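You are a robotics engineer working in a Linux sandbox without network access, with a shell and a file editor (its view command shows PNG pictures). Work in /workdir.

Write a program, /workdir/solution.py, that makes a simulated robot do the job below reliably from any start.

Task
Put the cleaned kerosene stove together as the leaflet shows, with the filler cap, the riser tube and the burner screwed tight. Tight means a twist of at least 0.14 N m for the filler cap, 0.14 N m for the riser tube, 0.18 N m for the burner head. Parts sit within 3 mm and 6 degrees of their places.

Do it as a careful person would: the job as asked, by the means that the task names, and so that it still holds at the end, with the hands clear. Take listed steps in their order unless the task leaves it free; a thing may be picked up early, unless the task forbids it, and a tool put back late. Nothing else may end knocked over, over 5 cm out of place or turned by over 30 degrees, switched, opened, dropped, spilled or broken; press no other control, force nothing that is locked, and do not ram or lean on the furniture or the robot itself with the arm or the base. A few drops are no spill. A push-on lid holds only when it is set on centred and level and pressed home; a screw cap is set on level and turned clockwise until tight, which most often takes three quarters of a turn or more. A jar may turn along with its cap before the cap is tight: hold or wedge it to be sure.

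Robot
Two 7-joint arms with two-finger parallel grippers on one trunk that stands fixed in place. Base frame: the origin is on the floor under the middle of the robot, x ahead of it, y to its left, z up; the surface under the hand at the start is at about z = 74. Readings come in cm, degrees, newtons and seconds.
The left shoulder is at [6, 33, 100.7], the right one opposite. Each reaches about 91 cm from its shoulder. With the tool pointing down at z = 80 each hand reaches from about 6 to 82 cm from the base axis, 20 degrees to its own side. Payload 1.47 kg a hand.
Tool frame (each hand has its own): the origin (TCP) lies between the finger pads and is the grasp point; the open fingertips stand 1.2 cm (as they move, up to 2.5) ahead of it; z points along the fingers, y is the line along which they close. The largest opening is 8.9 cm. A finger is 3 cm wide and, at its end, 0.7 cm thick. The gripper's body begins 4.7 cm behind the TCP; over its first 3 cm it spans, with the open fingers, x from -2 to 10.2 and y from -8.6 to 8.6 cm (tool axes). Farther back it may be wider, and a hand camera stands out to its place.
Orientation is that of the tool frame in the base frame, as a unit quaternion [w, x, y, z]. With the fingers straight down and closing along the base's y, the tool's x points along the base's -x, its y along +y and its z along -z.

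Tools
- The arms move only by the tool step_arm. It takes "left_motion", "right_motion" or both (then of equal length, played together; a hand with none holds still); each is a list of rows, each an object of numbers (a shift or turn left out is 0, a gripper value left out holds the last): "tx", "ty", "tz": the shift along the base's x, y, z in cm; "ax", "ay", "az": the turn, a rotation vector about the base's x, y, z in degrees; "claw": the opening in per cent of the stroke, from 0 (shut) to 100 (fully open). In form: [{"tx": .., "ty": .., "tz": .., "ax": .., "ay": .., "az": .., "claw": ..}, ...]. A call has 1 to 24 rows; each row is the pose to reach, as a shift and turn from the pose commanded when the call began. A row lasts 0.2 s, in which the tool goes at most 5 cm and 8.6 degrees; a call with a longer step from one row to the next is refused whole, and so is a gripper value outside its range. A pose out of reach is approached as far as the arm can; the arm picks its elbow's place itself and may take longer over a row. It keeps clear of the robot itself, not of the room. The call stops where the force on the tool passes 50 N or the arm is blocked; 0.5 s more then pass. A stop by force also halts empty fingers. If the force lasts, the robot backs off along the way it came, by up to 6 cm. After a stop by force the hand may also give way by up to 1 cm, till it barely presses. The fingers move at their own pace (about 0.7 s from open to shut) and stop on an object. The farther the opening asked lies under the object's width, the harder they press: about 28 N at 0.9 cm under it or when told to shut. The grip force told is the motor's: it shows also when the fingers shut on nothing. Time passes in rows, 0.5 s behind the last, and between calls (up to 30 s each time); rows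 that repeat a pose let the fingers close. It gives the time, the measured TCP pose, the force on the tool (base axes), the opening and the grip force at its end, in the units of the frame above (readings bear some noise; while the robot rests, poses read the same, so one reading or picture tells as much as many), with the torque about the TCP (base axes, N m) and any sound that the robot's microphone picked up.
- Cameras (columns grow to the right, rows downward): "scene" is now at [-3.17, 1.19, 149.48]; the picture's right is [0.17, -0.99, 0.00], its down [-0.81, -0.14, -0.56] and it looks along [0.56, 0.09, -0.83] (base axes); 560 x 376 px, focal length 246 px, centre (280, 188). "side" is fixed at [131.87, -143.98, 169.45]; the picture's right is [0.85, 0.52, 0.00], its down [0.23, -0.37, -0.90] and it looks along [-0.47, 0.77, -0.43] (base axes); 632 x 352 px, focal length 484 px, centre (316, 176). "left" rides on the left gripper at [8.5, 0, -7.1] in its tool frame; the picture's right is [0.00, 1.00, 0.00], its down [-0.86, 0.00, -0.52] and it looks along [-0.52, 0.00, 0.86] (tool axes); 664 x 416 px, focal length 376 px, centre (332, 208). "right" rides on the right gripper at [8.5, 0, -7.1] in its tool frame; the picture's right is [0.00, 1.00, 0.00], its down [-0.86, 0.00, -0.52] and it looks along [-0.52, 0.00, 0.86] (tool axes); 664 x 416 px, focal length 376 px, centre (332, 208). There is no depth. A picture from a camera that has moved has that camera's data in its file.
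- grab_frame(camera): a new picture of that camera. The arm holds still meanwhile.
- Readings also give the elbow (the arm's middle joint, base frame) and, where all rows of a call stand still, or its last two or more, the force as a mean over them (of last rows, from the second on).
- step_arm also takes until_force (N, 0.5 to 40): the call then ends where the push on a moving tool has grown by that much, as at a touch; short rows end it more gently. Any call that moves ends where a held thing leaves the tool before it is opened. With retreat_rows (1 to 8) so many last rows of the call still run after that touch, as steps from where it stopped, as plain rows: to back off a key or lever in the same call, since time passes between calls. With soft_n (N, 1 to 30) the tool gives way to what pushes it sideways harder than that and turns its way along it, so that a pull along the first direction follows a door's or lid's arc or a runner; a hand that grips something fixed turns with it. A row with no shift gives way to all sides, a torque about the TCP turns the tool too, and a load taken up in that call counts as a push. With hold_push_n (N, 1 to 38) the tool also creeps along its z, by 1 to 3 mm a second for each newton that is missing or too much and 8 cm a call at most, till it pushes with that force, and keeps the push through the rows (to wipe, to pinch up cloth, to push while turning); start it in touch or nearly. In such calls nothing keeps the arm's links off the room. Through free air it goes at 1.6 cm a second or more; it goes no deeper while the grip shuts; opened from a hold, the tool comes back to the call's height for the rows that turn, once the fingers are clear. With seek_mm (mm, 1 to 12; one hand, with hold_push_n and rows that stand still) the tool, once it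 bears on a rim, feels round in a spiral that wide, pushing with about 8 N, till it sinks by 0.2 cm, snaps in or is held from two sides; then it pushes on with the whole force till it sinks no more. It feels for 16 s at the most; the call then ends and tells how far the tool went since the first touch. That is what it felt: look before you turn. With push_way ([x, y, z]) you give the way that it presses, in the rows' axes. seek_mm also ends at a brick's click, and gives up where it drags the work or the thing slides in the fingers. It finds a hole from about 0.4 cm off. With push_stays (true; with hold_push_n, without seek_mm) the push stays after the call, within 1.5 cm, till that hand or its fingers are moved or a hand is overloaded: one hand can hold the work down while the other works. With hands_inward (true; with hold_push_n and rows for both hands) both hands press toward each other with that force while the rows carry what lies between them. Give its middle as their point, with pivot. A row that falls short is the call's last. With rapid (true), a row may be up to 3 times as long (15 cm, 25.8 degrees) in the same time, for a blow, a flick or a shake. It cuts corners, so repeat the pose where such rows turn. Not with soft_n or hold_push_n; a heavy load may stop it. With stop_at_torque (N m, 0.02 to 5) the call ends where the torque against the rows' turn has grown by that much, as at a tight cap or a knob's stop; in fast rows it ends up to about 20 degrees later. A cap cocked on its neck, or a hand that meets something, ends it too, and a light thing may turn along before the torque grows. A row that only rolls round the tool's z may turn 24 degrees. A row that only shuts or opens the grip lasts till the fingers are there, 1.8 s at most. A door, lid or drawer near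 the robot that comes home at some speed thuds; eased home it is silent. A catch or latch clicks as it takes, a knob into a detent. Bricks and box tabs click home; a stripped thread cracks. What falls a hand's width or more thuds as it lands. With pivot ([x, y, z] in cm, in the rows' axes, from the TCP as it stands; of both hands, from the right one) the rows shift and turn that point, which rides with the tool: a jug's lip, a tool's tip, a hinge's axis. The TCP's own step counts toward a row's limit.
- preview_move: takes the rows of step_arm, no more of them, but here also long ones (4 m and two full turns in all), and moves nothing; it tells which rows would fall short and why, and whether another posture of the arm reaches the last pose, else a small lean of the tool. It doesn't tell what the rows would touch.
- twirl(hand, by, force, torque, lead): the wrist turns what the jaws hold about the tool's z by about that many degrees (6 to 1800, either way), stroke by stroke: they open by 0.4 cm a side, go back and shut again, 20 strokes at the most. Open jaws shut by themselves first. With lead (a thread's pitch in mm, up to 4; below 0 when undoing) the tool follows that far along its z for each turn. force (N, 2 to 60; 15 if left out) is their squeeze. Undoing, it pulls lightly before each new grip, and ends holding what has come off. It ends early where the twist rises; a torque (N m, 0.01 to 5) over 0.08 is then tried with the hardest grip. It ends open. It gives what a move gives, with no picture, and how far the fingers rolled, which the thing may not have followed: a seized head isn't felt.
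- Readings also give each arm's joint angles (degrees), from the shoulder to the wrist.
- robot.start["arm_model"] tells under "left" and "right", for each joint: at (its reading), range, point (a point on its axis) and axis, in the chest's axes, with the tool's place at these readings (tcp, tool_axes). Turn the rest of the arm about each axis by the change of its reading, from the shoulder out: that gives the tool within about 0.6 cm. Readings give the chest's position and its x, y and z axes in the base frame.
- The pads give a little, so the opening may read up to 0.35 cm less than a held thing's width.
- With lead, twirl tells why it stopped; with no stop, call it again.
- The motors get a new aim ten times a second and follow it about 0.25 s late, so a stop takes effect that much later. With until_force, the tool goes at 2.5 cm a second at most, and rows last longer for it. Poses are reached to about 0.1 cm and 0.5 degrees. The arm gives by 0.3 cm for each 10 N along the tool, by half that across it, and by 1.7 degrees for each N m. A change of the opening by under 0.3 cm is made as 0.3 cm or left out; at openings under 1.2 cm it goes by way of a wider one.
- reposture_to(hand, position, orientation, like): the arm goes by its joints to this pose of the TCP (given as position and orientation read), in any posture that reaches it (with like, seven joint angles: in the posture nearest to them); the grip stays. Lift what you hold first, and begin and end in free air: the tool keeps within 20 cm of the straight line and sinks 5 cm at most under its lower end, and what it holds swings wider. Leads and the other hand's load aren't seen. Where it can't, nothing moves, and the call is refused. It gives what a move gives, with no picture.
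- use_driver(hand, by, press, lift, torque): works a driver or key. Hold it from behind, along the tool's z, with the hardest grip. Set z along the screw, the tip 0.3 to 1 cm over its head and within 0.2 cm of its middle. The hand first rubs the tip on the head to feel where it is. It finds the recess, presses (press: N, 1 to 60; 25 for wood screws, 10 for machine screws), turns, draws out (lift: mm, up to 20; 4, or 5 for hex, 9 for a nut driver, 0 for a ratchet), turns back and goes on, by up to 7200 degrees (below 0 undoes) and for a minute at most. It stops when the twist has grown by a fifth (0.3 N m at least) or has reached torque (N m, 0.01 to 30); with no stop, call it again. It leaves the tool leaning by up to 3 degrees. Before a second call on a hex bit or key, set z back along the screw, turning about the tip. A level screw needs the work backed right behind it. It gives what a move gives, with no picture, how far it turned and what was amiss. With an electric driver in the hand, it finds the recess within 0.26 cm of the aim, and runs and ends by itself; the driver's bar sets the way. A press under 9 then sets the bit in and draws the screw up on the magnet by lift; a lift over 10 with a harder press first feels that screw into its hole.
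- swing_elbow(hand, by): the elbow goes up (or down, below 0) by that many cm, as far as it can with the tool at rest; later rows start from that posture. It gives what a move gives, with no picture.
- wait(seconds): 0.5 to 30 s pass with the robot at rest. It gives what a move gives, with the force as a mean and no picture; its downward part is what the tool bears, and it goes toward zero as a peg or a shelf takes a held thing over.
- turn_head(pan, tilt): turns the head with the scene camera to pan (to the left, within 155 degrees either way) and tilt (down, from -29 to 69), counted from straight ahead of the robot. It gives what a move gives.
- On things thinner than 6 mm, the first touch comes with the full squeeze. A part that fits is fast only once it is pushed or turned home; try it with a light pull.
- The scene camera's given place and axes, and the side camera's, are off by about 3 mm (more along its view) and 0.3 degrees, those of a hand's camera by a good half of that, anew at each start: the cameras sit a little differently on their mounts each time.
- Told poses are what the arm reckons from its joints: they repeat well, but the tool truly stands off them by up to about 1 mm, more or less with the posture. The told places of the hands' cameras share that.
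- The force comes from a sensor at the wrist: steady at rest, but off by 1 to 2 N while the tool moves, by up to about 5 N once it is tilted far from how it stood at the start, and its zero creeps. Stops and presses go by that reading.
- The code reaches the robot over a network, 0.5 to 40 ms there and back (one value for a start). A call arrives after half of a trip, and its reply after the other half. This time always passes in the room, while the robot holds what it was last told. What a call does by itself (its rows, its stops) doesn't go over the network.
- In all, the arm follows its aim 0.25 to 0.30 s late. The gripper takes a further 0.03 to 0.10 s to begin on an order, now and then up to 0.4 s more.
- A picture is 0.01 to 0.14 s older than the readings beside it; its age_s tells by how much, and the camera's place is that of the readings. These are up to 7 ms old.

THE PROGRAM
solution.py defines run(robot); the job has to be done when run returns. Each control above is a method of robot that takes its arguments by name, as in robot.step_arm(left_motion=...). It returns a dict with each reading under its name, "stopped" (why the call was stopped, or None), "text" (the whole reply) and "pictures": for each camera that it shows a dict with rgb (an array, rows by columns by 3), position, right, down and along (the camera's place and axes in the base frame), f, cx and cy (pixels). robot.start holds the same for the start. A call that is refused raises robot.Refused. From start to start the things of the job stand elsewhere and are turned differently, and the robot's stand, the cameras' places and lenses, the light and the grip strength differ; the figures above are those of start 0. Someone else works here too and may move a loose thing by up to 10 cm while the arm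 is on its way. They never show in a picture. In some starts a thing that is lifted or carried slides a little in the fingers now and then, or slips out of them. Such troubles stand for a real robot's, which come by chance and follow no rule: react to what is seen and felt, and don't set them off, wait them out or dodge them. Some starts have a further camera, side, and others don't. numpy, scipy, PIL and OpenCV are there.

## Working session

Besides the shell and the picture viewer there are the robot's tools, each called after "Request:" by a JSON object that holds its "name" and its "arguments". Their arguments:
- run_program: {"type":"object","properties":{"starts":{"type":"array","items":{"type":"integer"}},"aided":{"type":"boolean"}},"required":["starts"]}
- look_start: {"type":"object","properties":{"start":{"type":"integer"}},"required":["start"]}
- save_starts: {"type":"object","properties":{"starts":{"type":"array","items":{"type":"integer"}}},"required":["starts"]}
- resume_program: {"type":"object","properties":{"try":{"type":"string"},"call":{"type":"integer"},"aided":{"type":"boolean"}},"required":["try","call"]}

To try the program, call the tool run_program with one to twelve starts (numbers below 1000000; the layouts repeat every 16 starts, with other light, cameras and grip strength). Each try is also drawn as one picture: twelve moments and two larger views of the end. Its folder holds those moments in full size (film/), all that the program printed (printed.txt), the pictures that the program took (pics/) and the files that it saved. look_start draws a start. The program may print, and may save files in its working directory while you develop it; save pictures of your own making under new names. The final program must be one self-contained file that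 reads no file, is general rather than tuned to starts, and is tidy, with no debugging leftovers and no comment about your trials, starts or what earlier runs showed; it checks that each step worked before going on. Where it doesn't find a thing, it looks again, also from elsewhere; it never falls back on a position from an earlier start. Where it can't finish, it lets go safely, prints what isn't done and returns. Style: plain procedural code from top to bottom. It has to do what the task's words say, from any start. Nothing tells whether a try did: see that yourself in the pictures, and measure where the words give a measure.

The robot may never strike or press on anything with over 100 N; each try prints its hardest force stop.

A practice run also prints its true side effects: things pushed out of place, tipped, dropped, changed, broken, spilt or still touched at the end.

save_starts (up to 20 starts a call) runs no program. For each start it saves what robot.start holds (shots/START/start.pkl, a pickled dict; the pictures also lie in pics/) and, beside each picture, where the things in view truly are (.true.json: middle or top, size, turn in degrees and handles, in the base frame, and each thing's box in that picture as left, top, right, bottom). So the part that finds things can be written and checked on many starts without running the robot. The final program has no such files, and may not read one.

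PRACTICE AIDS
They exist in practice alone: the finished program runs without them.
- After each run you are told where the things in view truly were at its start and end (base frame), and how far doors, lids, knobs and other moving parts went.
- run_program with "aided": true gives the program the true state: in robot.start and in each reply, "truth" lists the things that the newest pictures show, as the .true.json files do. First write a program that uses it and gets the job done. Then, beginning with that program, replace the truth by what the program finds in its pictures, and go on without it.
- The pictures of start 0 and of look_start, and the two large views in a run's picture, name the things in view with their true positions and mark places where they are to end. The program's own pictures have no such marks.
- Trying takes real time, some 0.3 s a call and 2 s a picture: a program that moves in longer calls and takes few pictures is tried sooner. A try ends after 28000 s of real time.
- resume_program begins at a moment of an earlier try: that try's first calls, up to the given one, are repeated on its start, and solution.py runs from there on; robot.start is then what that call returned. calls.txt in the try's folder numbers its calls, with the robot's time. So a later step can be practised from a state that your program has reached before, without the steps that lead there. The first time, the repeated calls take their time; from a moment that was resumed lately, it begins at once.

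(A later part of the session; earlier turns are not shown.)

```bash
cd /workdir && cat src/35_search.py src/40_arms.py src/45_camera.py
```

```text
# ------------------------------------------------------------ searching for things

BRASS, DARK, RED, GREY, PLAIN = 2, 3, 4, 5, 6
TONES = {'pan ring': DARK, 'flame cap': DARK, 'flame ring': None, 'leg': None, 'pump plunger': RED, 'board': GREY, 'rack': GREY}
LEVEL = ('tank body', 'tank fittings', 'rack blocks', *PLATES)
INVERTIBLE = ('filler cap', 'pump plunger', 'spirit cup', 'burner head', 'flame cap')
TEMPLATES = {}


def middle(name):
    V = SHAPES[name]['V']
    return (V.min(0) + V.max(0)) / 2


def rests(name):
    """The rotations in which a thing can rest on a flat top, but for its heading."""
    if name in PROFILES and name not in LEVEL:
        half = np.array(PROFILES[name], float)
        hull = cv2.convexHull(np.float32(np.r_[half, half * [-1, 1]]))[:, 0]
        sides = np.roll(hull, -1, 0) - hull
        tilts = {round(abs(heading(side))) for side in sides if np.linalg.norm(side) > 1.1} | {180}
        return [rot(Y, tilt) for tilt in sorted(tilts) if tilt < 170 or name in INVERTIBLE]
    return [rot(X, 90), rot(X, -90)] if name == 'leg' else [np.eye(3)]


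def template(name, R):
    """For the thing turned by R and seen from above: 40 points on its silhouette and 24 on any of its edges.

    Each comes with its outward normal, about the thing's middle and in its own axes.
    """
    eye = frame(R.T @ rot(X, 180), middle(name) + R.T @ Z * 40)
    view = {'T': eye, 'f': 800, 'centre': np.array([500, 500]), 'rgb': np.empty((1000, 1000, 0)), 'hiders': []}
    points = []
    for rim, count in ((True, 40), (False, 24)):
        own, pixels, normal, _ = outline(view, SHAPES[name], np.eye(4), rim=rim)
        order = np.argsort(np.arctan2(*(pixels - 500).T))
        pick = order[np.arange(count) * len(order) // count]
        points.append(np.stack([own[pick] - middle(name), normal[pick] @ eye[:3, :2].T]))
    return np.concatenate(points, 1).astype(np.float32)


def brass(rgb):
    """How surely each pixel is yellowish, or so bright that it has no colour left."""
    r, g, b = np.moveaxis(rgb, -1, 0)
    yellow = np.minimum(((r - b) / (r + b + 10) - 0.12) / 0.15, ((g - b) / (np.abs(r - b) + 5) - 0.2) / 0.2)
    return np.clip(np.maximum(yellow, (rgb.min(-1) - 215) / 20), 0, 1)


def silhouettes(view, shapes):
    mask = np.zeros(view['rgb'].shape[:2], np.uint8)
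    for shape, T in shapes:
        for corners in project(view, apply(T, shape['V']))[0][shape['F']]:
            cv2.fillConvexPoly(mask, np.int32(np.clip(corners, -9999, 9999)), 1)
    return mask


def cues(view, blur):
    """For each pixel: the direction of its edge (two numbers), its four tones and whether it is in plain view."""
    if ('cues', blur) not in view:
        light = np.log(view['rgb'] + 12)
        gx, gy = (cv2.Sobel(light, -1, k, 1 - k, scale=1 / 8) for k in (1, 0))
        xx, yy, xy = (gx * gx).sum(2), (gy * gy).sum(2), (gx * gy).sum(2)
        edges = np.dstack([xx - yy, 2 * xy]) / (xx + yy + 0.004)[..., None]
        red = np.clip(3 * (light[..., 0] + light[..., 2] - 2 * light[..., 1]) - 1, 0, 1)
        grey = np.clip(4 * (light[..., 0] - light[..., 2]), -9, 0.5)
        maps = np.dstack([edges * (1 + blur / 3), brass(view['rgb']), -2.5 * light.mean(2), red, grey])
        maps = cv2.GaussianBlur(maps, (0, 0), blur)
        plain = cv2.erode(1 - silhouettes(view, view['hiders']), np.ones((7, 7)), borderValue=0)
        view['cues', blur] = np.dstack([maps, plain]).reshape(-1, 7)
    return view['cues', blur]


def cues_at(view, blur, u):
    """The cues at pixels, which are given as columns and rows."""
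    h, w = view['rgb'].shape[:2]
    return cues(view, blur).take(np.clip(u[1] + 0.5, 0, h - 1).astype(int) * w + np.clip(u[0] + 0.5, 0, w - 1).astype(int), 0)


def templates(name, rotations, eye):
    """The template for each of many poses, and its rotation; eye points from each to the camera."""
    if name not in TEMPLATES:
        turned = [rot(Y, -a) for a in range(0, 181, 10)] if name in PROFILES else rests(name)
        TEMPLATES[name] = np.array([template(name, R) for R in turned])
    if name not in PROFILES:
        return np.argmax(rotations[:, 2] @ np.array([rest[2] for rest in rests(name)]).T, 1), rotations
    axis = rotations[:, :, 2]
    side = np.cross(axis, eye) + 1e-6
    sine = np.linalg.norm(side, axis=1)
    side /= sine[:, None]
    slant = np.degrees(np.arctan2(sine, (axis * eye).sum(1)))
    return np.round(slant / 10).astype(int), np.stack([np.cross(side, axis), side, axis], 2)


def likeness(name, views, centres, rotations, blur, step=1):
    """How well the views show the thing at each of many poses of its middle; about 1 at best."""
    total, seen = np.zeros((2, len(centres)))
    tone, rim = TONES.get(name, BRASS), 40 // step
    for view in views:
        some = inside(view, project(view, centres)[0], -12 * np.abs(SHAPES[name]['V'][:, :2]).max())
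        eye = view['T'][:3, 3] - centres[some]
        which, R = templates(name, rotations[some], eye)
        own = TEMPLATES[name][:, :, ::step][which]
        points, normals = (own @ np.float32(R.transpose(0, 2, 1) @ view['T'][:3, :3])[:, None]).transpose(1, 3, 0, 2)
        points = points - np.float32(eye @ view['T'][:3, :3]).T[:, :, None]
        slope = points[:2] / np.maximum(points[2], 0.5)
        n = normals[:2] - slope * normals[2]
        n /= np.sqrt(n[0] ** 2 + n[1] ** 2 + 1e-9)
        u = slope * np.float32(view['f']) + np.float32(view['centre'])[:, None, None]
        on = cues_at(view, blur, u)
        within, beyond = (cues_at(view, blur, (u + side * (1 + blur) * n)[..., :rim]) for side in (-1, 1))
        score = ((on[..., 0] * (n[0] ** 2 - n[1] ** 2) + on[..., 1] * 2 * n[0] * n[1]) * on[..., PLAIN]).mean(1)
        if tone:
            contrast = (np.clip(within[..., tone] - beyond[..., tone], -1, 1) * on[:, :rim, PLAIN]).mean(1)
            score = 0.6 * score + (0.4 * contrast if tone != RED else np.minimum(contrast, 0.25))
        if tone in (DARK, None):
            score -= 0.5 * (within[..., BRASS] * on[:, :rim, PLAIN]).mean(1)
        total[some] += score
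        seen[some] += on[..., PLAIN].mean(1)
    return total / (np.maximum(seen, min(0.8 * len(views), 1.5)) + 0.1 * min(len(views), 2))


def promising(name, views, spots):
    """The spots where the views show the thing's colour."""
    tone = TONES.get(name, BRASS)
    if tone not in (BRASS, RED) or name == 'rack blocks':
        return spots
    shown = np.zeros(len(spots), bool)
    for height in (1.5, 3, 7):
        there = np.array([cues_at(view, 3, project(view, np.c_[spots, np.full(len(spots), TABLE + height)])[0].T) for view in views])
        shown |= (there[..., tone] * there[..., PLAIN]).sum(0) > 0.25 * there[..., PLAIN].sum(0)
    if not shown.any():
        return spots
    return spots[cKDTree(spots[shown]).query(spots, distance_upper_bound=5)[0] < (4 if tone == RED else 1)]


def ground(points):
    """The height of the table, or of the plate on it, under each point."""
    height = np.full(points.shape[:-1], TABLE)
    for name, (low, high) in PLATES.items():
        if name in POSES:
            own = apply(np.linalg.inv(POSES[name]), points)
            height[(own[..., 0] > low[0]) & (own[..., 0] < high[0]) & (own[..., 1] > low[1]) & (own[..., 1] < high[1])] += PLATE
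    return height


def resting(name, centres, rotations):
    """The heights at which the middle of a thing so placed and turned touches the ground."""
    if name in LEVEL:
        return np.full(len(centres), TABLE + middle(name)[2])
    points = (POINTS[name][::1 + len(POINTS[name]) // 500] - middle(name)) @ rotations.transpose(0, 2, 1)
    return (ground(points + centres[:, None]) - points[..., 2]).max(1) + PLATE * (name == 'pan ring')


def laid(name, spot, R):
    """The pose of a thing that rests, turned by R, with its middle over the spot."""
    centre = np.r_[spot, 0.0]
    centre[2] = resting(kind(name), centre[None], R[None])[0]
    return frame(R, centre - R @ middle(kind(name)))


def search(name, views, spots, count=12):
    """The likeliest poses of a thing that rests near one of the spots (x, y), the best first, with their likeness."""
    size = np.ptp(SHAPES[name]['V'], axis=0).max()
    spots = promising(name, views, spots)
    if size > 30:
        spots = spots[np.unique(np.round(spots / 1.5), axis=0, return_index=True)[1]]
    centres = np.c_[spots, np.zeros(len(spots))]
    floor = TABLE if name in LEVEL else ground(centres)
    found = []
    for rest in rests(name):
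        centres[:, 2] = floor + resting(name, np.zeros((1, 3)), rest[None]) - TABLE
        round_ = name in PROFILES and abs(rest[2, 2]) > 0.99
        for yaw in np.arange(0, 360, 360 if round_ else 30 if size < 10 else 8):
            R = rot(Z, yaw) @ rest
            score = likeness(name, views, centres, np.broadcast_to(R, (len(spots), 3, 3)), 6 if size > 30 else 3, 2)
            found += [(score[i], centres[i].copy(), R) for i in np.argsort(-score)[:40]]
    seeds = []
    for score, centre, R in sorted(found, key=lambda f: -f[0]):
        if len(seeds) < count and all(np.linalg.norm(centre - c) > 1.5 or angle(R[:, 2], S[:, 2]) > 35 for c, S in seeds):
            seeds.append((centre, R))
    best = []
    for T, score in sorted((anneal(name, views, *seed, size) for seed in seeds), key=lambda f: -f[1]):
        if all(distance(T, other)[0] > 0.5 or angle(T[:3, 2], other[:3, 2]) > 12 for other, _ in best):
            best.append((T, score))
    return best


def anneal(name, views, centre, R, size):
    """Climbs to the likeliest low resting pose near the given one by trying ever smaller changes."""
    chance = np.random.default_rng(0)
    lean = 0 if name in LEVEL else 0.8 / size
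    for width, blur in ((1, 3), (1, 3), (0.7, 2), (0.5, 2), (0.5, 1), (0.35, 1), (0.25, 1), (0.15, 1)):
        change = chance.normal(0, width, (200, 6)) * [0.5, 0.5, 0, lean, lean, 1.2 / size]
        change[:80, 3:5], change[0] = 0, 0
        centres, rotations = centre + change[:, :3], Rotation.from_rotvec(change[:, 3:]).as_matrix() @ R
        centres[:, 2] = resting(name, centres, rotations)
        score = likeness(name, views, centres, rotations, blur)
        best = np.argmax(score - 0.4 * centres[:, 2])
        centre, R = centres[best], rotations[best]
    return frame(R, centre - R @ middle(name)), score[best]


def refine(name, T, views, reach=(4, 2.5, 2)):
    """Fits the pose of a resting thing from a close guess; where the ground is even, it lies flat on it."""
    spread = np.array([0.5, 0.5, 0.5, 5, 5, 5.0])
    floor = ground(apply(T, POINTS[name]))
    if name in ('tank', *PLATES):
        T, spread = frame(rot(Z, heading(T[:3, 0])), [*T[:2, 3], TABLE]), [0.5, 0.5, 0.08, 0.15, 0.15, 4]
    elif abs(T[2, 2]) > 0.98 and np.ptp(floor[apply(T, POINTS[name])[:, 2] < T[2, 3] + 9]) == 0 or abs(T[2, 2]) > 0.995:
        T = laid(name, apply(T, middle(name))[:2], swing(T[:3, 2], Z * T[2, 2]) @ T[:3, :3])
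        spread = [0.5, 0.5, 0.08, 0.7, 0.7, 5]
    return fit(SHAPES[name], T, views, spread, reach)


def candidates(name, views, spots):
    """Fitted poses of a thing that rests near one of the spots, the best first, each with its merit."""
    guesses = search({'tank': 'tank body', 'rack': 'rack blocks'}.get(name, name), views, spots)
    if name == 'tank':
        rotations = np.array([rot(Z, yaw) for yaw in range(0, 360, 2)])
        centres = guesses[0][0][:3, 3] + rotations @ middle('tank fittings')
        score = likeness('tank fittings', views, centres, rotations, 2)
        peaks = np.nonzero(score == ndimage.maximum_filter1d(score, 15, mode='wrap'))[0]
        guesses = [anneal('tank fittings', views, centres[i], rotations[i], 18) for i in sorted(peaks, key=lambda i: -score[i])[:3]]
    elif name in PLATES:
        both = [T @ turn(Z, half) for T, _ in guesses[:2] for half in (0, 180)]
        guesses = sorted((anneal(name, views, apply(T, middle(name)), T[:3, :3], 30) for T in both), key=lambda f: -f[1])
    found = []
    for T, score in guesses[:5]:
        if score > 0.7 * guesses[0][1]:
            T, support = refine(name, T, views)
            found.append((T, (score + support) / 2 - 0.06 * (T[2, 2] < -0.9)))
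    return sorted(found, key=lambda f: -f[1])
# ---------------------------------------------------------------------- arms

HANDS = ('left', 'right')
CAMERA_AXES = Rotation.from_matrix(np.array([[0, 1, 0], [-0.8563, 0, -0.5165], [-0.5165, 0, 0.8563]]).T).as_matrix()
SHOULDERS = {'left': np.array([6, 33, 100.7]), 'right': np.array([6, -33, 100.7])}
STROKE = 8.89


def other(hand):
    return HANDS[1 - HANDS.index(hand)]


class Trouble(Exception):
    """A step did not work out; the message says which."""


def call(control, **arguments):
    """Works one of the robot's controls and checks that the hands still hold their loads."""
    STATE['now'] = getattr(STATE['robot'], control)(**arguments)
    for hand in HANDS:
        name = STATE[hand]['load']
        if name and gap(hand) < STATE[hand]['held at'] - min(0.45, 0.6 * STATE[hand]['held at']):
            STATE[hand]['load'] = None
            POSES[name] = laid(name, tool(hand)[:2, 3], rests(kind(name))[0])
            raise Trouble('the %s slipped out of the fingers' % name)
    return STATE['now']


def reading(hand, what):
    return np.array(STATE['now'][hand + '_' + what], float)


def gap(hand):
    return float(reading(hand, 'finger_gap'))


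def told_pose(hand):
    return frame(Rotation.from_quat(np.roll(reading(hand, 'orientation'), -1)).as_matrix(), reading(hand, 'position'))


def tool(hand):
    """The tool's pose, in the same reckoning as the hand's last picture."""
    return STATE[hand]['bias'] @ told_pose(hand)


def pointing_down(azimuth, p=(0, 0, 0)):
    """The tool pose with the fingers straight down and the camera toward the azimuth."""
    return frame(rot(Z, azimuth) @ rot(X, 180), p)


def forward(hand, q):
    """The tool's pose, the joints' axes and points on them, for the joint angles q."""
    model = STATE['robot'].start['arm_model'][hand]
    R, t = np.eye(3), np.array(STATE['robot'].start['chest position'])
    axes, points = np.array(model['axis']), np.array(model['point'])
    for i, change in enumerate(np.radians(q - np.array(model['at']))):
        after = R @ cv2.Rodrigues(axes[i] * change)[0]
        at = R @ points[i] + t
        R, t = after, at - after @ points[i]
        axes[i], points[i] = R @ axes[i], at
    return frame(R @ np.array(model['tool_axes']).T, R @ model['tcp'] + t), axes, points


def limits(hand):
    return np.array(STATE['robot'].start['arm_model'][hand]['range']).T


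def inverse(hand, T, q, relax=25, spare=4):
    """Joint angles near q that reach T, eased toward a plain posture; None if there are none."""
    low, high = limits(hand)
    q = np.array(q, float)
    for i in range(relax + 12):
        now, axes, points = forward(hand, q)
        error = np.r_[(T[:3, 3] - now[:3, 3]) / 30, cv2.Rodrigues(T[:3, :3] @ now[:3, :3].T)[0].ravel()]
        if i >= relax and np.linalg.norm(error) < 2e-3:
            return q if (q > low + spare).all() and (q < high - spare).all() else None
        J = np.r_[np.cross(axes, now[:3, 3] - points).T / 30, axes.T]
        solve = J.T @ np.linalg.inv(J @ J.T + 1e-3 * np.eye(6))
        step = solve @ error
        if i < relax:
            pull = np.maximum(low + 30 - q, 0) - np.maximum(q - high + 30, 0) - q * [0, 0, 0.3, 0, 0.05, 0, 0]
            step += (np.eye(7) - solve @ J) @ np.radians(pull)
        q += np.degrees(step * min(1, 0.5 / (np.abs(step).max() + 1e-9)))
        if i < relax:
            q[4::2] = (q[4::2] + 180) % 360 - 180
    return None


def posture(hand, T):
    """Plain elbow-up joint angles for the tool pose T, or None."""
    side = 1 if hand == 'right' else -1
    wrist = apply(T, [0, 0, -24]) - SHOULDERS[hand]
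    if np.linalg.norm(wrist) > 80:
        return None
    toward = heading(wrist)
    upright = swing(T[:3, 2], -Z) @ T[:3, 0]
    roll = (side * (toward - heading(upright)) + 180) % 360 - 180
    return inverse(hand, T, [side * toward, -10, 0, 120, 0, 70, roll])


def between(A, B, share):
    R = Rotation.from_rotvec(rotvec(B[:3, :3] @ A[:3, :3].T) * share, degrees=True).as_matrix()
    return frame(R @ A[:3, :3], A[:3, 3] + share * (B[:3, 3] - A[:3, 3]))


def distance(A, B):
    """The shift and the turn from one pose to another."""
    return np.linalg.norm(A[:3, 3] - B[:3, 3]), np.linalg.norm(rotvec(B[:3, :3] @ A[:3, :3].T))


def row(move=(0, 0, 0), spin=(0, 0, 0), opening=None):
    values = dict(zip(('tx', 'ty', 'tz', 'ax', 'ay', 'az'), map(float, np.r_[move, spin])))
    if opening is not None:
        values['claw'] = float(np.clip(100 * opening / STROKE, 0, 100))
    return values


def ordered(hand):
    """The pose that the next rows count from: the one that the tool was last sent to, if it is there."""
    off, turned = distance(STATE[hand]['sent'], told_pose(hand))
    return STATE[hand]['sent'] if off < 0.15 and turned < 0.6 else told_pose(hand)


def play(hand, rows, **options):
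    start, last = ordered(hand), list(rows[-1].values())
    reply = call('step_arm', **{hand + '_motion': rows}, **options)
    end = frame(cv2.Rodrigues(np.radians(last[3:6]))[0] @ start[:3, :3], start[:3, 3] + last[:3])
    STATE[hand]['sent'] = told_pose(hand) if reply['stopped'] else end
    return reply


def move(hand, T, pace=2.5, opening=None, **options):
    """Moves the tool straight to T at pace cm a row. Returns why it did not get there, or None."""
    start = STATE[hand]['bias'] @ ordered(hand)
    way, spin = T[:3, 3] - start[:3, 3], rotvec(T[:3, :3] @ start[:3, :3].T)
    count = int(max(1, np.linalg.norm(way) / pace + 0.99, np.linalg.norm(spin) / 7 + 0.99))
    shares = np.r_[0, np.arange(1, count + 1) / count, 1]
    if pace > 1 and count > 1:
        shares = np.r_[0, np.arange(0.4, count) / count, 1, 1]
    for k in range(0, len(shares) - 1, 24):
        reply = play(hand, [row(way * s, spin * s, opening) for s in shares[k + 1:k + 25] - shares[k]], **options)
        if reply['stopped']:
            return reply['stopped']
    return 'it fell short' if distance(tool(hand), T)[0] > 1 else None


def set_gap(hand, opening):
    play(hand, [row(opening=opening)] * 2)

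# ------------------------------------------------------------------- cameras

TOLD_MOUNT = {'left': frame(CAMERA_AXES, (8.53, 0, -7.12)), 'right': frame(CAMERA_AXES, (8.53, 0, -6.95))}


def look(hand):
    """Takes a picture with the hand's camera."""
    picture = STATE['robot'].grab_frame(camera=hand)['pictures'][hand]
    axes = Rotation.from_matrix(np.array([picture['right'], picture['down'], picture['along']]).T).as_matrix()
    T = frame(axes, picture['position']) @ np.linalg.inv(TOLD_MOUNT[hand])
    STATE[hand]['bias'] = T @ np.linalg.inv(told_pose(hand))
    rgb = cv2.GaussianBlur(picture['rgb'].astype(np.float32), (0, 0), 0.6)
    hiders = [(finger_shape(gap(hand)), T), (knuckle_shape(gap(hand)), T)]
    if STATE[hand]['load']:
        hiders.append((SHAPES[kind(STATE[hand]['load'])], T @ STATE[hand]['grip']))
    return {'rgb': rgb, 'T': T @ STATE[hand]['mount'], 'f': picture['f'], 'tool': T, 'hand': hand, 'hiders': hiders,
            'centre': np.array([picture['cx'], picture['cy']]) - 0.5}


def calibrate(hand, views):
    """Finds how the camera sits on its mount from the fingers' outlines at several openings."""
    seen = [{**view, 'T': TOLD_MOUNT[hand], 'hiders': [(view['hiders'][1][0], np.eye(4))], 'shape': view['hiders'][0][0]} for view in views]
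    centre = shift(TOLD_MOUNT[hand][:3, 3])
    for view in seen:
        view['shape'] = {**view['shape'], 'V': view['shape']['V'] - centre[:3, 3]}
    tries = [fit(None, centre @ shift(dx, 0, dz), seen, [0.25] * 3 + [0.17] * 3, (12, 7, 4, 2, 2), centre, True)
             for dx, dz in ((0, 0), (0.25, 0.25), (-0.25, -0.25))]
    T, support = max(tries, key=lambda t: t[1])
    STATE[hand]['mount'] = centre @ np.linalg.inv(T) @ TOLD_MOUNT[hand]
    for view in views:
        view['T'] = view['tool'] @ STATE[hand]['mount']
    return support


def camera_pose(hand, target, azimuth, slant, range_):
    """The tool pose that puts the camera range_ from the target, on the azimuth's side and slant from above it."""
    R = rot(Z, azimuth) @ rot(Y, slant - 31.1) @ rot(X, 180)
    eye = np.asarray(target, float) - R @ CAMERA_AXES[:, 2] * range_
    return frame(R, eye - R @ TOLD_MOUNT[hand][:3, 3])
```

```bash
cd /workdir && cat src/50_travel.py src/55_survey.py
```

```text
# -------------------------------------------------------------------- travel

NOTHING = np.array([[500.0, 0, 0]])
PARKED = {'left': pointing_down(-90, (24, 52, 112)), 'right': pointing_down(90, (24, -52, 112))}
MARGINS = np.array([0.1, 0.1, 0.15, 0.15, 0.4, 0.4, 0.8, 0.8, 0.8, 1.2])


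def hand_points(T, opening):
    boxes = [np.mgrid[tuple(slice(a, b, 1j * (2 + (b - a) // 1.5)) for a, b in zip(*corners))] for corners in hand_boxes(opening)]
    return apply(T, np.vstack([grid.reshape(3, -1).T for grid in boxes]))


def arm_points(hand, q, opening):
    """Points on the hand and the arm for the joint angles q."""
    T, _, joints = forward(hand, q)
    line = np.vstack([np.linspace(joints[a], joints[b], n) for a, b, n in ((1, 3, 7), (3, 4, 10), (4, 6, 4))] +
                     [np.linspace(joints[1], joints[1] - 25 * Z, 6)])
    ball = [6 * unit(d) for d in np.mgrid[-1:2, -1:2, -1:2].reshape(3, -1).T]
    return np.r_[hand_points(T, opening), (line[:, None] + ball).reshape(-1, 3)]


def things(*but):
    """Points on all that is on the table, but for the named things."""
    but = [*but, *(STATE[hand]['load'] for hand in HANDS)]
    return np.vstack([STATE['clutter']] + [apply(T, POINTS[kind(name)]) for name, T in POSES.items() if name not in but])


def obstacles(hand):
    """Points on what the hand must keep clear of."""
    return np.r_[things(), arm_points(other(hand), reading(other(hand), 'joint angles'), gap(other(hand)))]


def surroundings(hand, *but):
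    """A search tree of what the hand must keep clear of once the other one is parked, but for the named things."""
    return cKDTree(np.r_[things(*but), arm_points(other(hand), posture(other(hand), PARKED[other(hand)]), STROKE)])


def clearance(T, opening, points):
    """How far the hand at T is from the points and the table, beyond a margin for each of its parts."""
    boxes = hand_boxes(opening)
    own = apply(np.linalg.inv(T), points)
    own = own[(np.abs(own - [0, 0, -12]) < [14, 13, 19]).all(1), None]
    apart = np.maximum(boxes[:, 0] - own, own - boxes[:, 1]).max(2).min(0, initial=4)
    above = T[2, 3] + np.minimum(boxes[:, 0] * T[2, :3], boxes[:, 1] * T[2, :3]).sum(1) - TABLE
    return (np.minimum(apart, above) - MARGINS).min()


def arm_clearance(hand, q, tree):
    joints = forward(hand, q)[2]
    forearm = np.r_[np.linspace(joints[3], joints[4], 8), np.linspace(joints[4], joints[6], 3)]
    return min(tree.query(forearm, distance_upper_bound=20)[0].min(), forearm[:, 2].min() - TABLE) - 7


def slack(name):
    """How far a part may slide in the fingers."""
    return 4.0 if name in LEGS else 1.0


def room_at(hand, T, opening, tree, sliding=False):
    """The clearance of the hand and its load, if asked also after a slide."""
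    room, name = clearance(T, opening, tree.data), STATE[hand]['load']
    if name:
        points = apply(T @ STATE[hand]['grip'], POINTS[kind(name)][::4])
        points = np.r_[points, points - slack(name) * Z] if sliding else points
        room = min(room, tree.query(points, distance_upper_bound=4)[0].min(), points[:, 2].min() - TABLE)
    return room


def ease(hand, T, openings, tree):
    """How well the hand can work at T, with room around and above it and the wrist far from its stops.

    None if it cannot.
    """
    if angle(T[:3, 2], -Z) > 82:
        return None
    room = min(clearance(T, opening, tree.data) for opening in openings)
    q = posture(hand, T) if room > 0 else None
    if q is None or arm_clearance(hand, q, tree) < 1:
        return None
    back = T @ shift(0, 0, -5)
    if posture(hand, back) is None or min(clearance(shift(0, 0, up) @ back, max(openings), tree.data) for up in (0, 5, 12)) < 0.9:
        return None
    return min(room, 0.3) - (q[6] / 220) ** 4 - (angle(T[:3, 2], -Z) / 120) ** 2 - (np.linalg.norm(T[:3, 3] - SHOULDERS[hand]) / 110) ** 4


def room_between(hand, a, b, tree):
    """The least clearance of the arm, the hand and its load on the way between two postures; it gives up under 0.8."""
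    steps = np.linspace(0, 1, int(np.abs(b - a) @ [0.5, 0.5, 0.4, 0.4, 0.2, 0.2, 0.1]) + 2)
    least = 9
    for share in np.concatenate([steps[k::4] for k in (2, 0, 1, 3)]):
        q = a + share * (b - a)
        least = min(least, room_at(hand, forward(hand, q)[0], gap(hand), tree, True), arm_clearance(hand, q, tree))
        if least < 0.8:
            break
    return least


def exits(hand, T, opening, tree, q=None):
    """Poses straight above T, and from a tight spot also aslant, as far as there is room and reach.

    Each comes with its posture, which follows on from q if that is given.
    """
    found, room = [], room_at(hand, T, opening, tree)
    aslant = [-T[:3, 2]] + [unit(rot(Z, a) @ X + 0.5 * Z) for a in range(0, 360, 60)]
    for way, lengths in [(Z, (0, 3, 6, 10, 15, 21, 28, 36))] + [(way, (1.5, 3, 5)) for way in aslant if room < 0.8]:
        for length in lengths:
            P = shift(length * way) @ T
            there = posture(hand, P) if q is None else inverse(hand, P, q, 0, 0) if length else q
            if there is None or room_at(hand, P, opening, tree) < min(room, 0.5) - 0.2:
                break
            found.append((P, there))
    return found


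def clear_ways(hand, T, opening, tree):
    """Yields ways to T that go up, across, perhaps by a point aside, and down, as lists of (pose, posture)."""
    start = tool(hand)
    halfway, across = between(start, T, 0.5), unit(np.cross(T[:3, 3] - start[:3, 3], Z))
    vias = [shift(across * aside + Z * up) @ halfway for aside in (0, 10, -10, 20, -20) for up in (4, 12, 20, 28)]
    vias = [[]] + [[(P, q)] for P in vias for q in [posture(hand, P)] if q is not None]
    rises, falls = exits(hand, start, gap(hand), tree, reading(hand, 'joint angles')), exits(hand, T, opening, tree)
    ways = [[a, *via, b] for a in rises for via in vias for b in falls]
    lengths = [np.linalg.norm(np.diff([start[:3, 3], *(P[:3, 3] for P, _ in way), T[:3, 3]], axis=0), axis=1).sum() + 6 * len(way)
               for way in ways]
    rooms, narrow = {}, []
    for k in np.argsort(lengths):
        while narrow and lengths[k] > lengths[narrow[0]] + 30:
            yield ways[narrow.pop(0)]
        room = 9
        for a, b in zip(ways[k], ways[k][1:]):
            if room >= 0.8 and (id(a), id(b)) not in rooms:
                rooms[id(a), id(b)] = room_between(hand, a[1], b[1], tree)
            room = min(room, rooms.get((id(a), id(b)), 0))
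        if room >= 2:
            yield ways[k]
        elif room >= 0.8:
            narrow.append(k)
    yield from (ways[k] for k in narrow)


def jump(hand, T, q):
    """Takes the arm by its joints to T. Returns whether it got there."""
    told = np.linalg.inv(STATE[hand]['bias']) @ T
    try:
        call('reposture_to', hand=hand, position=told[:3, 3].tolist(), like=q.tolist(),
             orientation=np.roll(Rotation.from_matrix(told[:3, :3]).as_quat(), 1).tolist())
    except STATE['robot'].Refused:
        return False
    STATE[hand]['sent'] = told
    return distance(tool(hand), T)[0] < 1


def go(hand, T, opening=None):
    """Takes the tool to T over or round what is in the way, and sets the opening before it comes down."""
    tree = cKDTree(obstacles(hand))
    for attempt in range(5):
        way = next(islice(clear_ways(hand, T, opening or gap(hand), tree), attempt * 3, None), None)
        if way is None:
            break
        if distance(tool(hand), way[0][0])[0] > 0.3:
            move(hand, way[0][0])
        if all(jump(hand, P, q) for P, q in way[1:]):
            if opening and abs(opening - gap(hand)) > 0.15:
                set_gap(hand, opening)
            if distance(tool(hand), T)[0] > 0.3 and move(hand, T):
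                raise Trouble('the %s hand met something on its way' % hand)
            return
    raise Trouble('the %s hand has no clear way' % hand)


def park(hand):
    if distance(tool(hand), PARKED[hand])[0] > 3:
        go(hand, PARKED[hand])


def engage(hand):
    """Makes room for the hand by putting the other one aside."""
    park(other(hand))
    STATE['engaged'] = hand
# ------------------------------------------------------------ finding things

STATIONS = {'right': [(44, -33, 90, 12), (34, -18, 0, 22), (44, 0, -80, 15), (55, -14, 140, 22)],
            'left': [(48, 42, -90, 12), (36, 26, 0, 22), (46, 8, 80, 15), (57, 30, -140, 22)]}
LARGE = ('rack', 'board', 'tank', 'pan ring')
SMALL = ('filler cap', 'spirit cup', 'burner head', 'riser tube', 'flame cap', 'flame ring', 'pump plunger')
TOP = np.mgrid[16:84:0.8, -56:62:0.8].reshape(2, -1).T
SURE, LIKELY = 0.5, 0.3   # merits of a sighting


def centre_of(name):
    return apply(POSES[name], middle(kind(name)))


def near(centre, radius):
    spots = np.mgrid[-radius:radius + 0.1:0.6, -radius:radius + 0.1:0.6].reshape(2, -1).T
    return spots[np.linalg.norm(spots, axis=1) <= radius] + centre[:2]


def vacant(name, spots):
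    """The spots that no other thing is known to take up."""
    others = [apply(T, POINTS[kind(thing)]) for thing, T in POSES.items() if thing != name]
    points = np.vstack([p[(p[:, 2] > TABLE + PLATE + 0.3) & (p[:, 2] < TABLE + 6)] for p in others])
    spots = spots[cKDTree(points[:, :2]).query(spots, distance_upper_bound=1)[0] > 0.7]
    return spots[cKDTree(STATE['clutter'][:, :2]).query(spots, distance_upper_bound=2)[0] > 1.5]


def find_clutter(views, least):
    """Points that fill the large, light things which are no part of the stove, such as the leaflet.

    Those that cover less than least cm2 are left out.
    """
    grid = np.mgrid[30:105:2, -70:70:2, TABLE + 0.5:TABLE + 29:2].transpose(1, 2, 3, 0)
    seen, empty = np.zeros((2, *grid.shape[:3]), bool)
    for view in views:
        maps = cues(view, 1).reshape(*view['rgb'].shape[:2], -1)
        light = (maps[..., BRASS] > 0.5) | (maps[..., DARK] < np.median(maps[..., DARK][maps[..., PLAIN] > 0]) - 0.7)
        light = cv2.morphologyEx(np.float32(light), cv2.MORPH_CLOSE, np.ones((25, 25)))
        u = project(view, grid)[0]
        plain = cues_at(view, 1, np.moveaxis(u, -1, 0))[..., PLAIN] > 0
        seen |= plain
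        empty |= plain & (sample(light, u) < 0.5)
    feet = grid[:, :, 0]
    stove = cKDTree(np.vstack([apply(T, POINTS[kind(name)])[:, :2] for name, T in POSES.items()]))
    footprint = ndimage.binary_opening((seen & ~empty)[..., 0] & (stove.query(feet[..., :2])[0] > 3), np.ones((3, 3)))
    labels = ndimage.label(footprint)[0]
    footprint &= 4 * np.bincount(labels.ravel())[labels] >= least
    return np.r_[grid[footprint[..., None] & ~empty], NOTHING]


def overview(hand):
    """Pictures of the hand's half of the table from high above it, from other places each time."""
    engage(hand)
    aside = rot(Z, 130 * STATE['surveys']) @ X * 6 * (STATE['surveys'] > 0)
    views = []
    for (x, y, azimuth, slant), opening in zip(STATIONS[hand], (STROKE, 6.5, 4.0, STROKE)):
        go(hand, camera_pose(hand, aside + (x, y, TABLE), azimuth, slant, 45), opening)
        views.append(look(hand))
    return views


def place_stove(T):
    """Takes T as the tank's pose, and moves all that is on it along."""
    change = T @ np.linalg.inv(POSES.get('tank', T))
    POSES.update({name: change @ POSES[name] for name in STATE['mounted']}, tank=T)


def find_all(views):
    """Finds all that is not on the stove yet. Returns the merit of each sighting."""
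    merits = {}
    for name in LARGE + SMALL:
        if name == SMALL[0]:
            POSES.update({leg: POSES['rack'] @ slot for leg, slot in zip(LEGS, RACK_SLOTS) if leg not in STATE['taken']})
            STATE['clutter'] = find_clutter(views, 160)
        if name not in STATE['mounted']:
            T, merits[name] = candidates(name, views, TOP if name in LARGE else vacant(name, TOP))[0]
            if merits[name] > LIKELY or name not in POSES:
                place_stove(T) if name == 'tank' else POSES.update({name: T})
            note(name, merits[name])
    STATE['clutter'] = find_clutter(views, 36)
    return merits


def survey():
    """Looks over the whole table with both hands and finds the things on it. Returns the pictures."""
    for _ in range(3):
        views = []
        for hand in HANDS:
            views += overview(hand)
            if not STATE['surveys']:
                calibrate(hand, views[-4:])
        STATE['surveys'] += 1
        merits = find_all(views)
        if min(merits['tank'], merits['rack']) > LIKELY:
            return views
    raise Trouble('the tank and the rack were not both found')


def hiders(name):
    """What may hide the named thing from a camera."""
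    return [(SHAPES[kind(thing)], T) for thing, T in POSES.items()
            if thing not in (name, *PLATES) and distance(T, POSES[name])[0] < 25
            and thing not in (STATE[hand]['load'] for hand in HANDS)]


def among(name, views):
    return [{**view, 'hiders': view['hiders'] + hiders(name)} for view in views]


def viewpoints(hand, name):
    """Two tool poses from which the hand sees a thing from different sides, and their merit, which is -9 if there are none."""
    range_, slant = {'pan ring': (32, 30), 'leg': (30, 45), 'tank': (34, 25)}.get(kind(name), (22, 35))
    tree, poses, azimuth = surroundings(hand), {}, heading(tool(hand)[:3, 0])
    opening = gap(hand) if STATE[hand]['load'] else STROKE
    for aside in range(-180, 180, 30):
        for cost, (farther, flatter) in enumerate(((0, 0), (5, -10), (0, 15), (11, -20), (8, 20), (0, 30), (18, -25), (28, -25))):
            T = camera_pose(hand, centre_of(name), azimuth + aside, slant + flatter, range_ + farther)
            merit = ease(hand, T, [opening], tree) if room_at(hand, T, opening, tree) > 2.2 else None
            if merit is not None:
                poses[aside] = (merit - cost / 8, T)
                break
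    pairs = [(poses[a][0] + poses[b][0] - abs(a) / 1000 - abs(abs(a - b) - 90) / 100, a, b)
             for a in poses for b in poses if 0 < abs(a - b) <= 150]
    merit, *sides = max(pairs, default=[-9])
    return merit, [poses[aside][1] for aside in sides]


def look_at(name):
    """Two pictures of a thing from different sides, taken by the hand that is best placed."""
    plans = {hand: viewpoints(hand, name) for hand in HANDS}
    hand = max(HANDS, key=lambda hand: plans[hand][0] + 0.3 * (hand == STATE['engaged']))
    if not plans[hand][1]:
        raise Trouble('neither hand can look at the %s' % name)
    engage(hand)
    views = []
    for T in plans[hand][1]:
        go(hand, T, None if STATE[hand]['load'] else STROKE)
        views.append(look(hand))
    return views


def best_fit(shape, starts, views, spread, reach, likely=1):
    """The best of the fits from several starting poses, of which the first few are more likely than the others."""
    fits = [fit(shape, T, views, spread, reach) for T in starts]
    return fits[np.argmax([support + 0.035 * (k < likely) + 0.015 * (k == 0) for k, (_, support) in enumerate(fits)])]


def polish(name, T, views, steps, spread, reach=(4, 2.5, 2)):
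    """Fits a part from T and from poses shifted by the steps either way, since thin walls have edges close together."""
    starts = [T] + [shift(side * step) @ T for step in steps for side in (1, -1)]
    return best_fit(SHAPES[kind(name)], starts, views, spread, reach)


def refit(name, views):
    """Fits a part that does not lie on the ground, allowing that it sits higher than was thought, or askew."""
    ups = [POSES[name] @ shift(0, 0, up) for up in (0, 0.5, 1.1)]
    lean = min(10, 60 / np.ptp(SHAPES[kind(name)]['V'], axis=0).max())
    starts = ups + [ups[1] @ turn(rot(Z, a) @ X, lean) for a in range(0, 360, 90)]
    spread = [0.25, 0.25, 0.3, lean / 2, lean / 2, 0.01 if name in PROFILES else 3]
    return best_fit(SHAPES[kind(name)], starts, among(name, views), spread, (8, 4, 2.5, 2))


def propped(name):
    """Whether a part was last seen in the rack or on the stove."""
    return abs(POSES[name][2, 2]) > 0.9 if name in LEGS else centre_of(name)[2] > TABLE + 6


def sight(name):
    """Finds a loose part anew: where it was last seen, then round there, then on the whole table."""
    for _ in range(4):
        views, before = look_at(name), centre_of(name)
        T, merit = refit(name, views) if propped(name) else candidates(kind(name), views, near(before, 1.8))[0]
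        if merit < (LIKELY if propped(name) else SURE):
            T, merit = max(candidates(kind(name), views, vacant(name, near(before, 14)))[:1] + [(T, merit)], key=lambda f: f[1])
        if merit > LIKELY:
            POSES[name] = T
        if merit > LIKELY and abs(T[2, 2]) < 0.995:
            POSES[name] = polish(name, T, among(name, views), 0.3 * np.eye(3), [0.3] * 3 + [3] * 3)[0]
        note(name, merit)
        moved = np.linalg.norm(centre_of(name) - before)
        if merit > LIKELY and moved < 0.5 or merit > 0.42 and moved < 3:
            return
        if merit <= LIKELY:
            views = survey()
            if name in LEGS and name in STATE['taken']:
                POSES[name] = candidates('leg', views, vacant(name, TOP))[0][0]
    raise Trouble('the %s was not found' % name)


def find_stove(views):
    """Fits the tank, with all that is on it, to the views. Returns whether they show it there."""
    before = POSES['tank']
    own = {name: np.linalg.inv(before) @ POSES[name] for name in ['tank', *STATE['mounted']]}
    shape = mesh(*[(apply(T, V), F) for name, T in own.items() for V, F in SOLIDS[kind(name)]])
    level = frame(rot(Z, heading(before[:3, 0])), [*before[:2, 3], TABLE])
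    T, support = best_fit(shape, [level @ turn(Z, a) for a in (0, 6, -6, 12, -12)], views, [0.4, 0.4, 0.1, 0.15, 0.15, 3], (8, 4, 2.5, 2))
    if support > 0.25:
        place_stove(T)
    note('tank', support)
    return support > 0.25


def seek_stove():
    """Looks for the tank round where it was last seen."""
    for _ in range(2):
        views = look_at('tank')
        T, merit = candidates('tank', views, near(centre_of('tank'), 13))[0]
        if merit > 0.2:
            place_stove(T)
        if find_stove(views):
            return
    raise Trouble('the tank was not found')
```

```bash
cd /workdir && cat src/60_grasp.py
```

```text
# ------------------------------------------------------------------ grasping

# Grips: the width, the height of the grip's middle, how far the fingertips reach beyond it,
# and by how much the tool may lean off the part's axis.
GRIPS = {'filler cap': [(2.86, 0.95, 0.5, (0,)), (2.86, 0.9, 0.3, (30, 45, 60, 75)), (2.86, 0.55, 0.15, (115, 130, 145))],
         'pump plunger': [(2.38, 6.45, 1.0, (0, 20, 40)), (2.38, 6.45, 0.25, (60, 75, 90, 115, 140))],
         'riser tube': [(2.64, 1.1, 0.65, (0,)), (2.64, 1.15, 0.4, (35, 65, 75, 90)), (2.64, 1.15, 0.1, (45, 55))],
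         'spirit cup': [(5.38, 0.7, 0.45, (0,)), (5.38, 0.9, 0.3, (35, 50)), (5.38, 0.25, 0.15, (130, 145))],
         'burner head': [(4.18, 4.15, 0.5, (0,)), (5.36, 3.35, 0.9, (20, 35, 50, 65, 90, 150)), (5.36, 3.1, 0.45, (115, 125, 135))],
         'flame ring': [(4.98, 1.1, 0.6, (0,)), (4.98, 1.2, 0.25, (20, 35, 50))],
         'flame cap': [(2.36, 1.75, 0.4, (0,)), (3.38, 1.1, 0.3, (30, 50, 65, 90, 125, 150))],
         'leg': [(0.48, 15.5, 1.9, (0, 20, 35)), (0.98, 14.5, -0.95, (45, 55))],
         'pan ring': [(2.7, 0.55, 1.0, (0,)), (2.7, 0.55, 0.35, (0,))]}
PROBES = [(0, 0), (0, 0.08), (0, -0.08), (0.28, 0), (-0.28, 0), (0, 0.16), (0, -0.16), (0.28, 0.1), (-0.28, -0.1),
          (0.28, -0.1), (-0.28, 0.1), (0.55, 0), (-0.55, 0), (0, 0.25), (0, -0.25)]


def grasp(name, grip, lean, roll=0):
    """A tool pose in the part's frame: rolled about the part's axis and leaning off it about the jaws' line."""
    width, height, reach, _ = grip
    return (shift(0, 7.54 * (name == 'pan ring'), height) @ turn(Z, roll) @ turn(X, 180) @ turn(Y, lean)
            @ shift(0, 0, reach - fingertip(width)))


def grasps(name):
    """All grasps of a part as (awkwardness, tool pose, width), the easiest first; a small part may also be taken by its ends.

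    A grasp is awkward as far as it leans, or if it hides a leg's arm from the camera.
    """
    found = []
    for grip in GRIPS[kind(name)]:
        rolls = (0, 180) if name == 'pan ring' else (0,) if name in PROFILES else (0, 180) if grip[0] < 0.6 else (90, 270)
        found += [(abs(lean) + 100 * (name in LEGS and roll == 180), grasp(name, grip, lean, roll), grip[0])
                  for lean in sorted({side * lean for lean in grip[3] for side in (1, -1)}) for roll in rolls]
    if name in SMALL:
        length = 2 * middle(name)[2]
        found += [(90, shift(0, 0, length / 2) @ turn(X, 90) @ shift(0, 0, 0.4 - fingertip(length)), length)]
    return sorted(found, key=lambda f: f[0])


def alike(name, P):
    """The poses that differ from P only by a roll of a round part, and are worth trying."""
    if name not in PROFILES:
        return [P]
    level = frame(rot(Z, heading(P[:3, 2])) @ rot(Y, angle(P[:3, 2], Z)), P[:3, 3])
    return [level @ turn(Z, roll) for roll in range(0, 360, 15)]


def way_out(P):
    """The direction in which a part at P is lifted."""
    return P[:3, 2] if P[2, 2] > 0.7 else Z


def can_lift(hand, T, way, width, tree):
    return (all(clearance(shift(length * way) @ T, width, tree.data) > least for length, least in ((2, 0), (4, 0.3), (6, 0.8), (9, 0.8)))
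            and posture(hand, shift(8.7 * way) @ T) is not None)


def ways_to_hold(hand, name, P, G, width, tree, spares):
    """The ways in which the jaws can shut or open on a part at P with the grasp G, as (ease, pose, opening), the best first."""
    for spare in spares:
        ways = [(ease(hand, Q @ G, (width + spare, width), tree), Q) for Q in alike(name, P)]
        ways = [(merit + 0.1 * spare, Q, width + spare) for merit, Q in ways
                if merit is not None and can_lift(hand, Q @ G, way_out(P), width, tree)]
        if ways:
            return sorted(ways, key=lambda way: -way[0])
    return []


def options(name, P, choices, trees, spares=(2.0, 1.4, 0.9, 0.6)):
    """Those of the choices (hand, number of the grasp) that work on a part at P, each with its ways."""
    every = grasps(name)
    found = {(hand, k): ways_to_hold(hand, name, P, *every[k][1:], trees[hand], spares) for hand, k in choices}
    return {choice: ways for choice, ways in found.items() if ways}


def best_plan(name, takes, puts):
    """The best of the options that serve both to take a part and to put it; its merit is -9 if there is none."""
    plans = [{'merit': -9}]
    for hand, k in sorted(takes.keys() & puts.keys()):
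        (awkward, G, width), (merit, P, opening), ways = grasps(name)[k], takes[hand, k][0], puts[hand, k]
        plans.append({'merit': merit + ways[0][0] + 0.02 * min(len(ways), 5) - awkward / 300 - 0.3 * STATE['tried'][name, hand, k],
                      'hand': hand, 'number': k, 'pose': P, 'grasp': G, 'width': width, 'opening': opening})
    return max(plans, key=lambda plan: plan['merit'])


def free_spots(name):
    """A few spots with even ground and room for the part, amid the things that stand on the table."""
    cloud = things(name)
    corners = np.vstack([apply(POSES[thing], SHAPES[thing]['V'])[:, :2] for thing in ('tank', *PLATES)])
    spots = TOP[Delaunay(corners).find_simplex(TOP) >= 0][::3]
    size = np.ptp(SHAPES[kind(name)]['V'], axis=0).max() / 2 + 0.5
    rim = np.array([rot(Z, a) @ X * size for a in range(0, 360, 30)])
    even = np.ptp(ground(np.c_[spots, 0 * spots[:, 0]][:, None] + rim), axis=1) == 0
    room = cKDTree(cloud[cloud[:, 2] > TABLE + PLATE + 0.3, :2]).query(spots)[0]
    merit = np.minimum(room, 10) - np.linalg.norm(spots - centre_of(name)[:2], axis=1) / 20
    chosen = []
    for i in np.argsort(-merit):
        if even[i] and room[i] > size + 0.5 and all(np.linalg.norm(spots[i] - spot) > 7 for spot in chosen):
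            chosen.append(spots[i])
    return chosen[:5]


def places_to_lay(name):
    """Poses in which the part can be set down for a while, the most upright first."""
    spots = free_spots(name)
    slots = [POSES['rack'] @ slot for leg, slot in zip(LEGS, RACK_SLOTS) if leg == name]
    return [laid(name, spot, rot(Z, yaw) @ rest) for rest in rests(kind(name)) if rest[2, 2] > -0.6 for spot in spots
            for yaw in range(0, 360, 360 if rest[2, 2] > 0.99 else 45)] + slots


def route(name, goal):
    """A plan that brings the part to goal, or else to a place from which it can be taken there.

    Returns the plan and that place, if there is one.
    """
    trees = {hand: surroundings(hand, name) for hand in HANDS}
    for most, good in ((0, 0.6), (180, -5)):
        choices = [(hand, k) for hand in HANDS for k, (awkward, _, _) in enumerate(grasps(name)) if awkward <= most]
        takes = options(name, POSES[name], choices, trees)
        plan = best_plan(name, takes, options(name, goal, takes, trees, [0.8]))
        if plan['merit'] > good:
            return plan, None
    finals, routes = options(name, goal, choices, trees, [0.8]), []
    for place in places_to_lay(name):
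        plan = best_plan(name, takes, options(name, place, takes, trees, [0.8]))
        if plan['merit'] > -5 and len(routes) < 12:
            then = best_plan(name, options(name, place, finals, trees, [1.4]), finals)
            if then['merit'] > -5:
                routes.append((plan['merit'] + then['merit'] + place[2, 2], plan, place))
    if routes:
        return max(routes, key=lambda way: way[0])[1:]
    raise Trouble('there is no way to take the %s' % name)


def take(name, plan):
    """Picks a part up, after a last look at it from just before the grasp."""
    hand, P, G, width = plan['hand'], plan['pose'], plan['grasp'], plan['width']
    STATE['tried'][name, hand, plan['number']] += 1
    engage(hand)
    go(hand, P @ G @ shift(0, 0, -5), min(plan['opening'] + 1, STROKE))
    view = look(hand)
    spread = [0.15, 0.15, 0.15, 0.7, 0.7, 0.01 if name in PROFILES else 1]
    T, support = polish(name, P, among(name, [view]), 0.25 * view['T'][:3, :2].T, spread, (7, 4, 2.5, 2))
    log('  last look', round(support, 2), T[:3, 3] - P[:3, 3], round(distance(T, P)[1], 1))
    if support < 0.22:
        raise Trouble('the %s is no longer where it was seen' % name)
    move(hand, T @ G @ shift(0, 0, -3.5), opening=plan['opening'])
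    move(hand, T @ G, 1.0, until_force=4)
    reached = distance(tool(hand), T @ G)[0] < 0.3
    if reached:
        set_gap(hand, max(width - 1.0, 0))
    log('took', name, reached, gap(hand), width, (np.linalg.inv(T @ G) @ tool(hand))[:3, 3])
    if not reached or abs(gap(hand) - width) > 0.4:
        set_gap(hand, plan['opening'])
        move(hand, T @ G @ shift(0, 0, -5))
        raise Trouble('the fingers missed the %s' % name)
    grip = np.linalg.inv(tool(hand)) @ T
    grip[1, 3] -= apply(grip @ G, [0, 0, 2])[1]
    STATE[hand].update({'load': name, 'grip': grip, 'held at': gap(hand)})
    STATE['taken'].add(name)
    move(hand, shift(6 * way_out(T)) @ tool(hand))


def in_hand(hand, view):
    """Measures how the load sits in the fingers, where it may have slid or swung."""
    name, grip = STATE[hand]['load'], STATE[hand]['grip']
    shape = SHAPES[kind(name)]
    seen = {**view, 'T': STATE[hand]['mount'], 'hiders': [(hider, np.eye(4)) for hider, _ in view['hiders'][:2]]}
    pads = shift(0, 0, fingertip(gap(hand)) - 0.7)
    own = {**shape, 'V': apply(np.linalg.inv(pads) @ grip, shape['V']), 'N': shape['N'] @ grip[:3, :3].T}
    down = -view['tool'][2, :3] * [1, 0, 1]
    step = min(10, 50 / np.ptp(own['V'], axis=0).max())
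    slides = np.arange(0, slack(name) + 0.1, 0.5)
    starts = [shift(down * slide) @ pads @ turn(Y, step * k) for k in (0, 1, -1, 2, -2) for slide in slides]
    spread = [0.12, 0.05, 0.3, 1, 0.5, 1] if name in LEGS else [0.12, 0.05, 0.12, 4 if name == 'pan ring' else 1, 3, 1]
    T, support = best_fit(own, starts, [seen], spread, (8, 4, 2.5, 2), len(slides))
    log('in hand', round(support, 2), T[:3, 3] - pads[:3, 3], rotvec(T[:3, :3]))
    STATE[hand]['grip'] = T @ np.linalg.inv(pads) @ grip
    view['hiders'][2] = (shape, view['tool'] @ STATE[hand]['grip'])
    return support


def carry_to(hand, P):
    """The tool pose that puts the load at P."""
    return P @ np.linalg.inv(STATE[hand]['grip'])


def ways_to_put(hand, goal):
    name, G = STATE[hand]['load'], np.linalg.inv(STATE[hand]['grip'])
    return [way[1] for way in ways_to_hold(hand, name, goal, G, gap(hand) + 0.1, surroundings(hand), [0.7])]


def let_go(hand):
    name = STATE[hand]['load']
    POSES[name], STATE[hand]['load'] = tool(hand) @ STATE[hand]['grip'], None
    set_gap(hand, gap(hand) + 0.9)
    move(hand, tool(hand) @ shift(0, 0, -5))


def load_from(hand, goal):
    """Where the load is, in the goal's frame."""
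    return (np.linalg.inv(goal) @ tool(hand) @ STATE[hand]['grip'])[:3, 3]


def lower(hand, goal, force):
    """Lowers the load along the goal's axis till it meets the force. Returns how far it is above the goal."""
    move(hand, carry_to(hand, goal @ shift(0, 0, -0.6)), 0.4, until_force=force)
    log('  lowered', round(load_from(hand, goal)[2], 2))
    return load_from(hand, goal)[2]


def probe(hand, goal, entry):
    """Lowers a leg into a slot, trying a little aside as long as it meets the rim. Returns whether it went in."""
    for dx, dy in PROBES:
        aside = goal @ shift(dx, dy, 0)
        move(hand, carry_to(hand, aside @ shift(0, 0, max(load_from(hand, goal)[2], entry) + 0.4)))
        height = lower(hand, aside, 3)
        if 1 < height < entry - 0.3:
            height = lower(hand, aside, 8)
        if height <= 1:
            return True
    return False


def feel(hand, goal):
    """Lowers a round part onto its seat, feeling round for the way in if it meets the rim. Returns whether it went in."""
    move(hand, carry_to(hand, goal @ shift(0, 0, load_from(hand, goal)[2])))
    if lower(hand, goal, 7) > 0.22:
        play(hand, [row()] * 4, hold_push_n=9, seek_mm=4, push_way=(-goal[:3, 2]).tolist())
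        log('seek', load_from(hand, goal))
    x, y, height = load_from(hand, goal)
    return height <= 0.22 or lower(hand, goal @ shift(x, y, 0), 7) <= 0.22


def insert(hand, goal, entry):
    """Brings the load straight down to the goal, which it begins to enter at the height entry, and lets go."""
    name = STATE[hand]['load']
    above = carry_to(hand, goal @ shift(0, 0, entry + slack(name) + 1))
    if np.linalg.norm(load_from(hand, goal)[:2]) > 2 or distance(tool(hand), above)[1] > 10:
        go(hand, above)
    if not (probe(hand, goal, entry) if name in LEGS else feel(hand, goal)):
        move(hand, shift(goal[:3, 2] * (entry + 2)) @ tool(hand))
        raise Trouble('the %s did not go in' % name)
    let_go(hand)


def lay_down(hand, places):
    """Sets the load down gently at the first of the places that the hand can reach."""
    name = STATE[hand]['load']
    engage(hand)
    for place in places:
        for P in ways_to_put(hand, place)[:1]:
            in_rack = name in LEGS and P[2, 2] > 0.9
            go(hand, carry_to(hand, shift(0, 0, 8 if in_rack else 4) @ P))
            in_hand(hand, look(hand))
            if in_rack:
                return insert(hand, P, 3)
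            move(hand, carry_to(hand, shift(0, 0, -0.6) @ P), 0.4, until_force=3)
            return let_go(hand)
    raise Trouble('there is no place to lay the %s down' % name)
```

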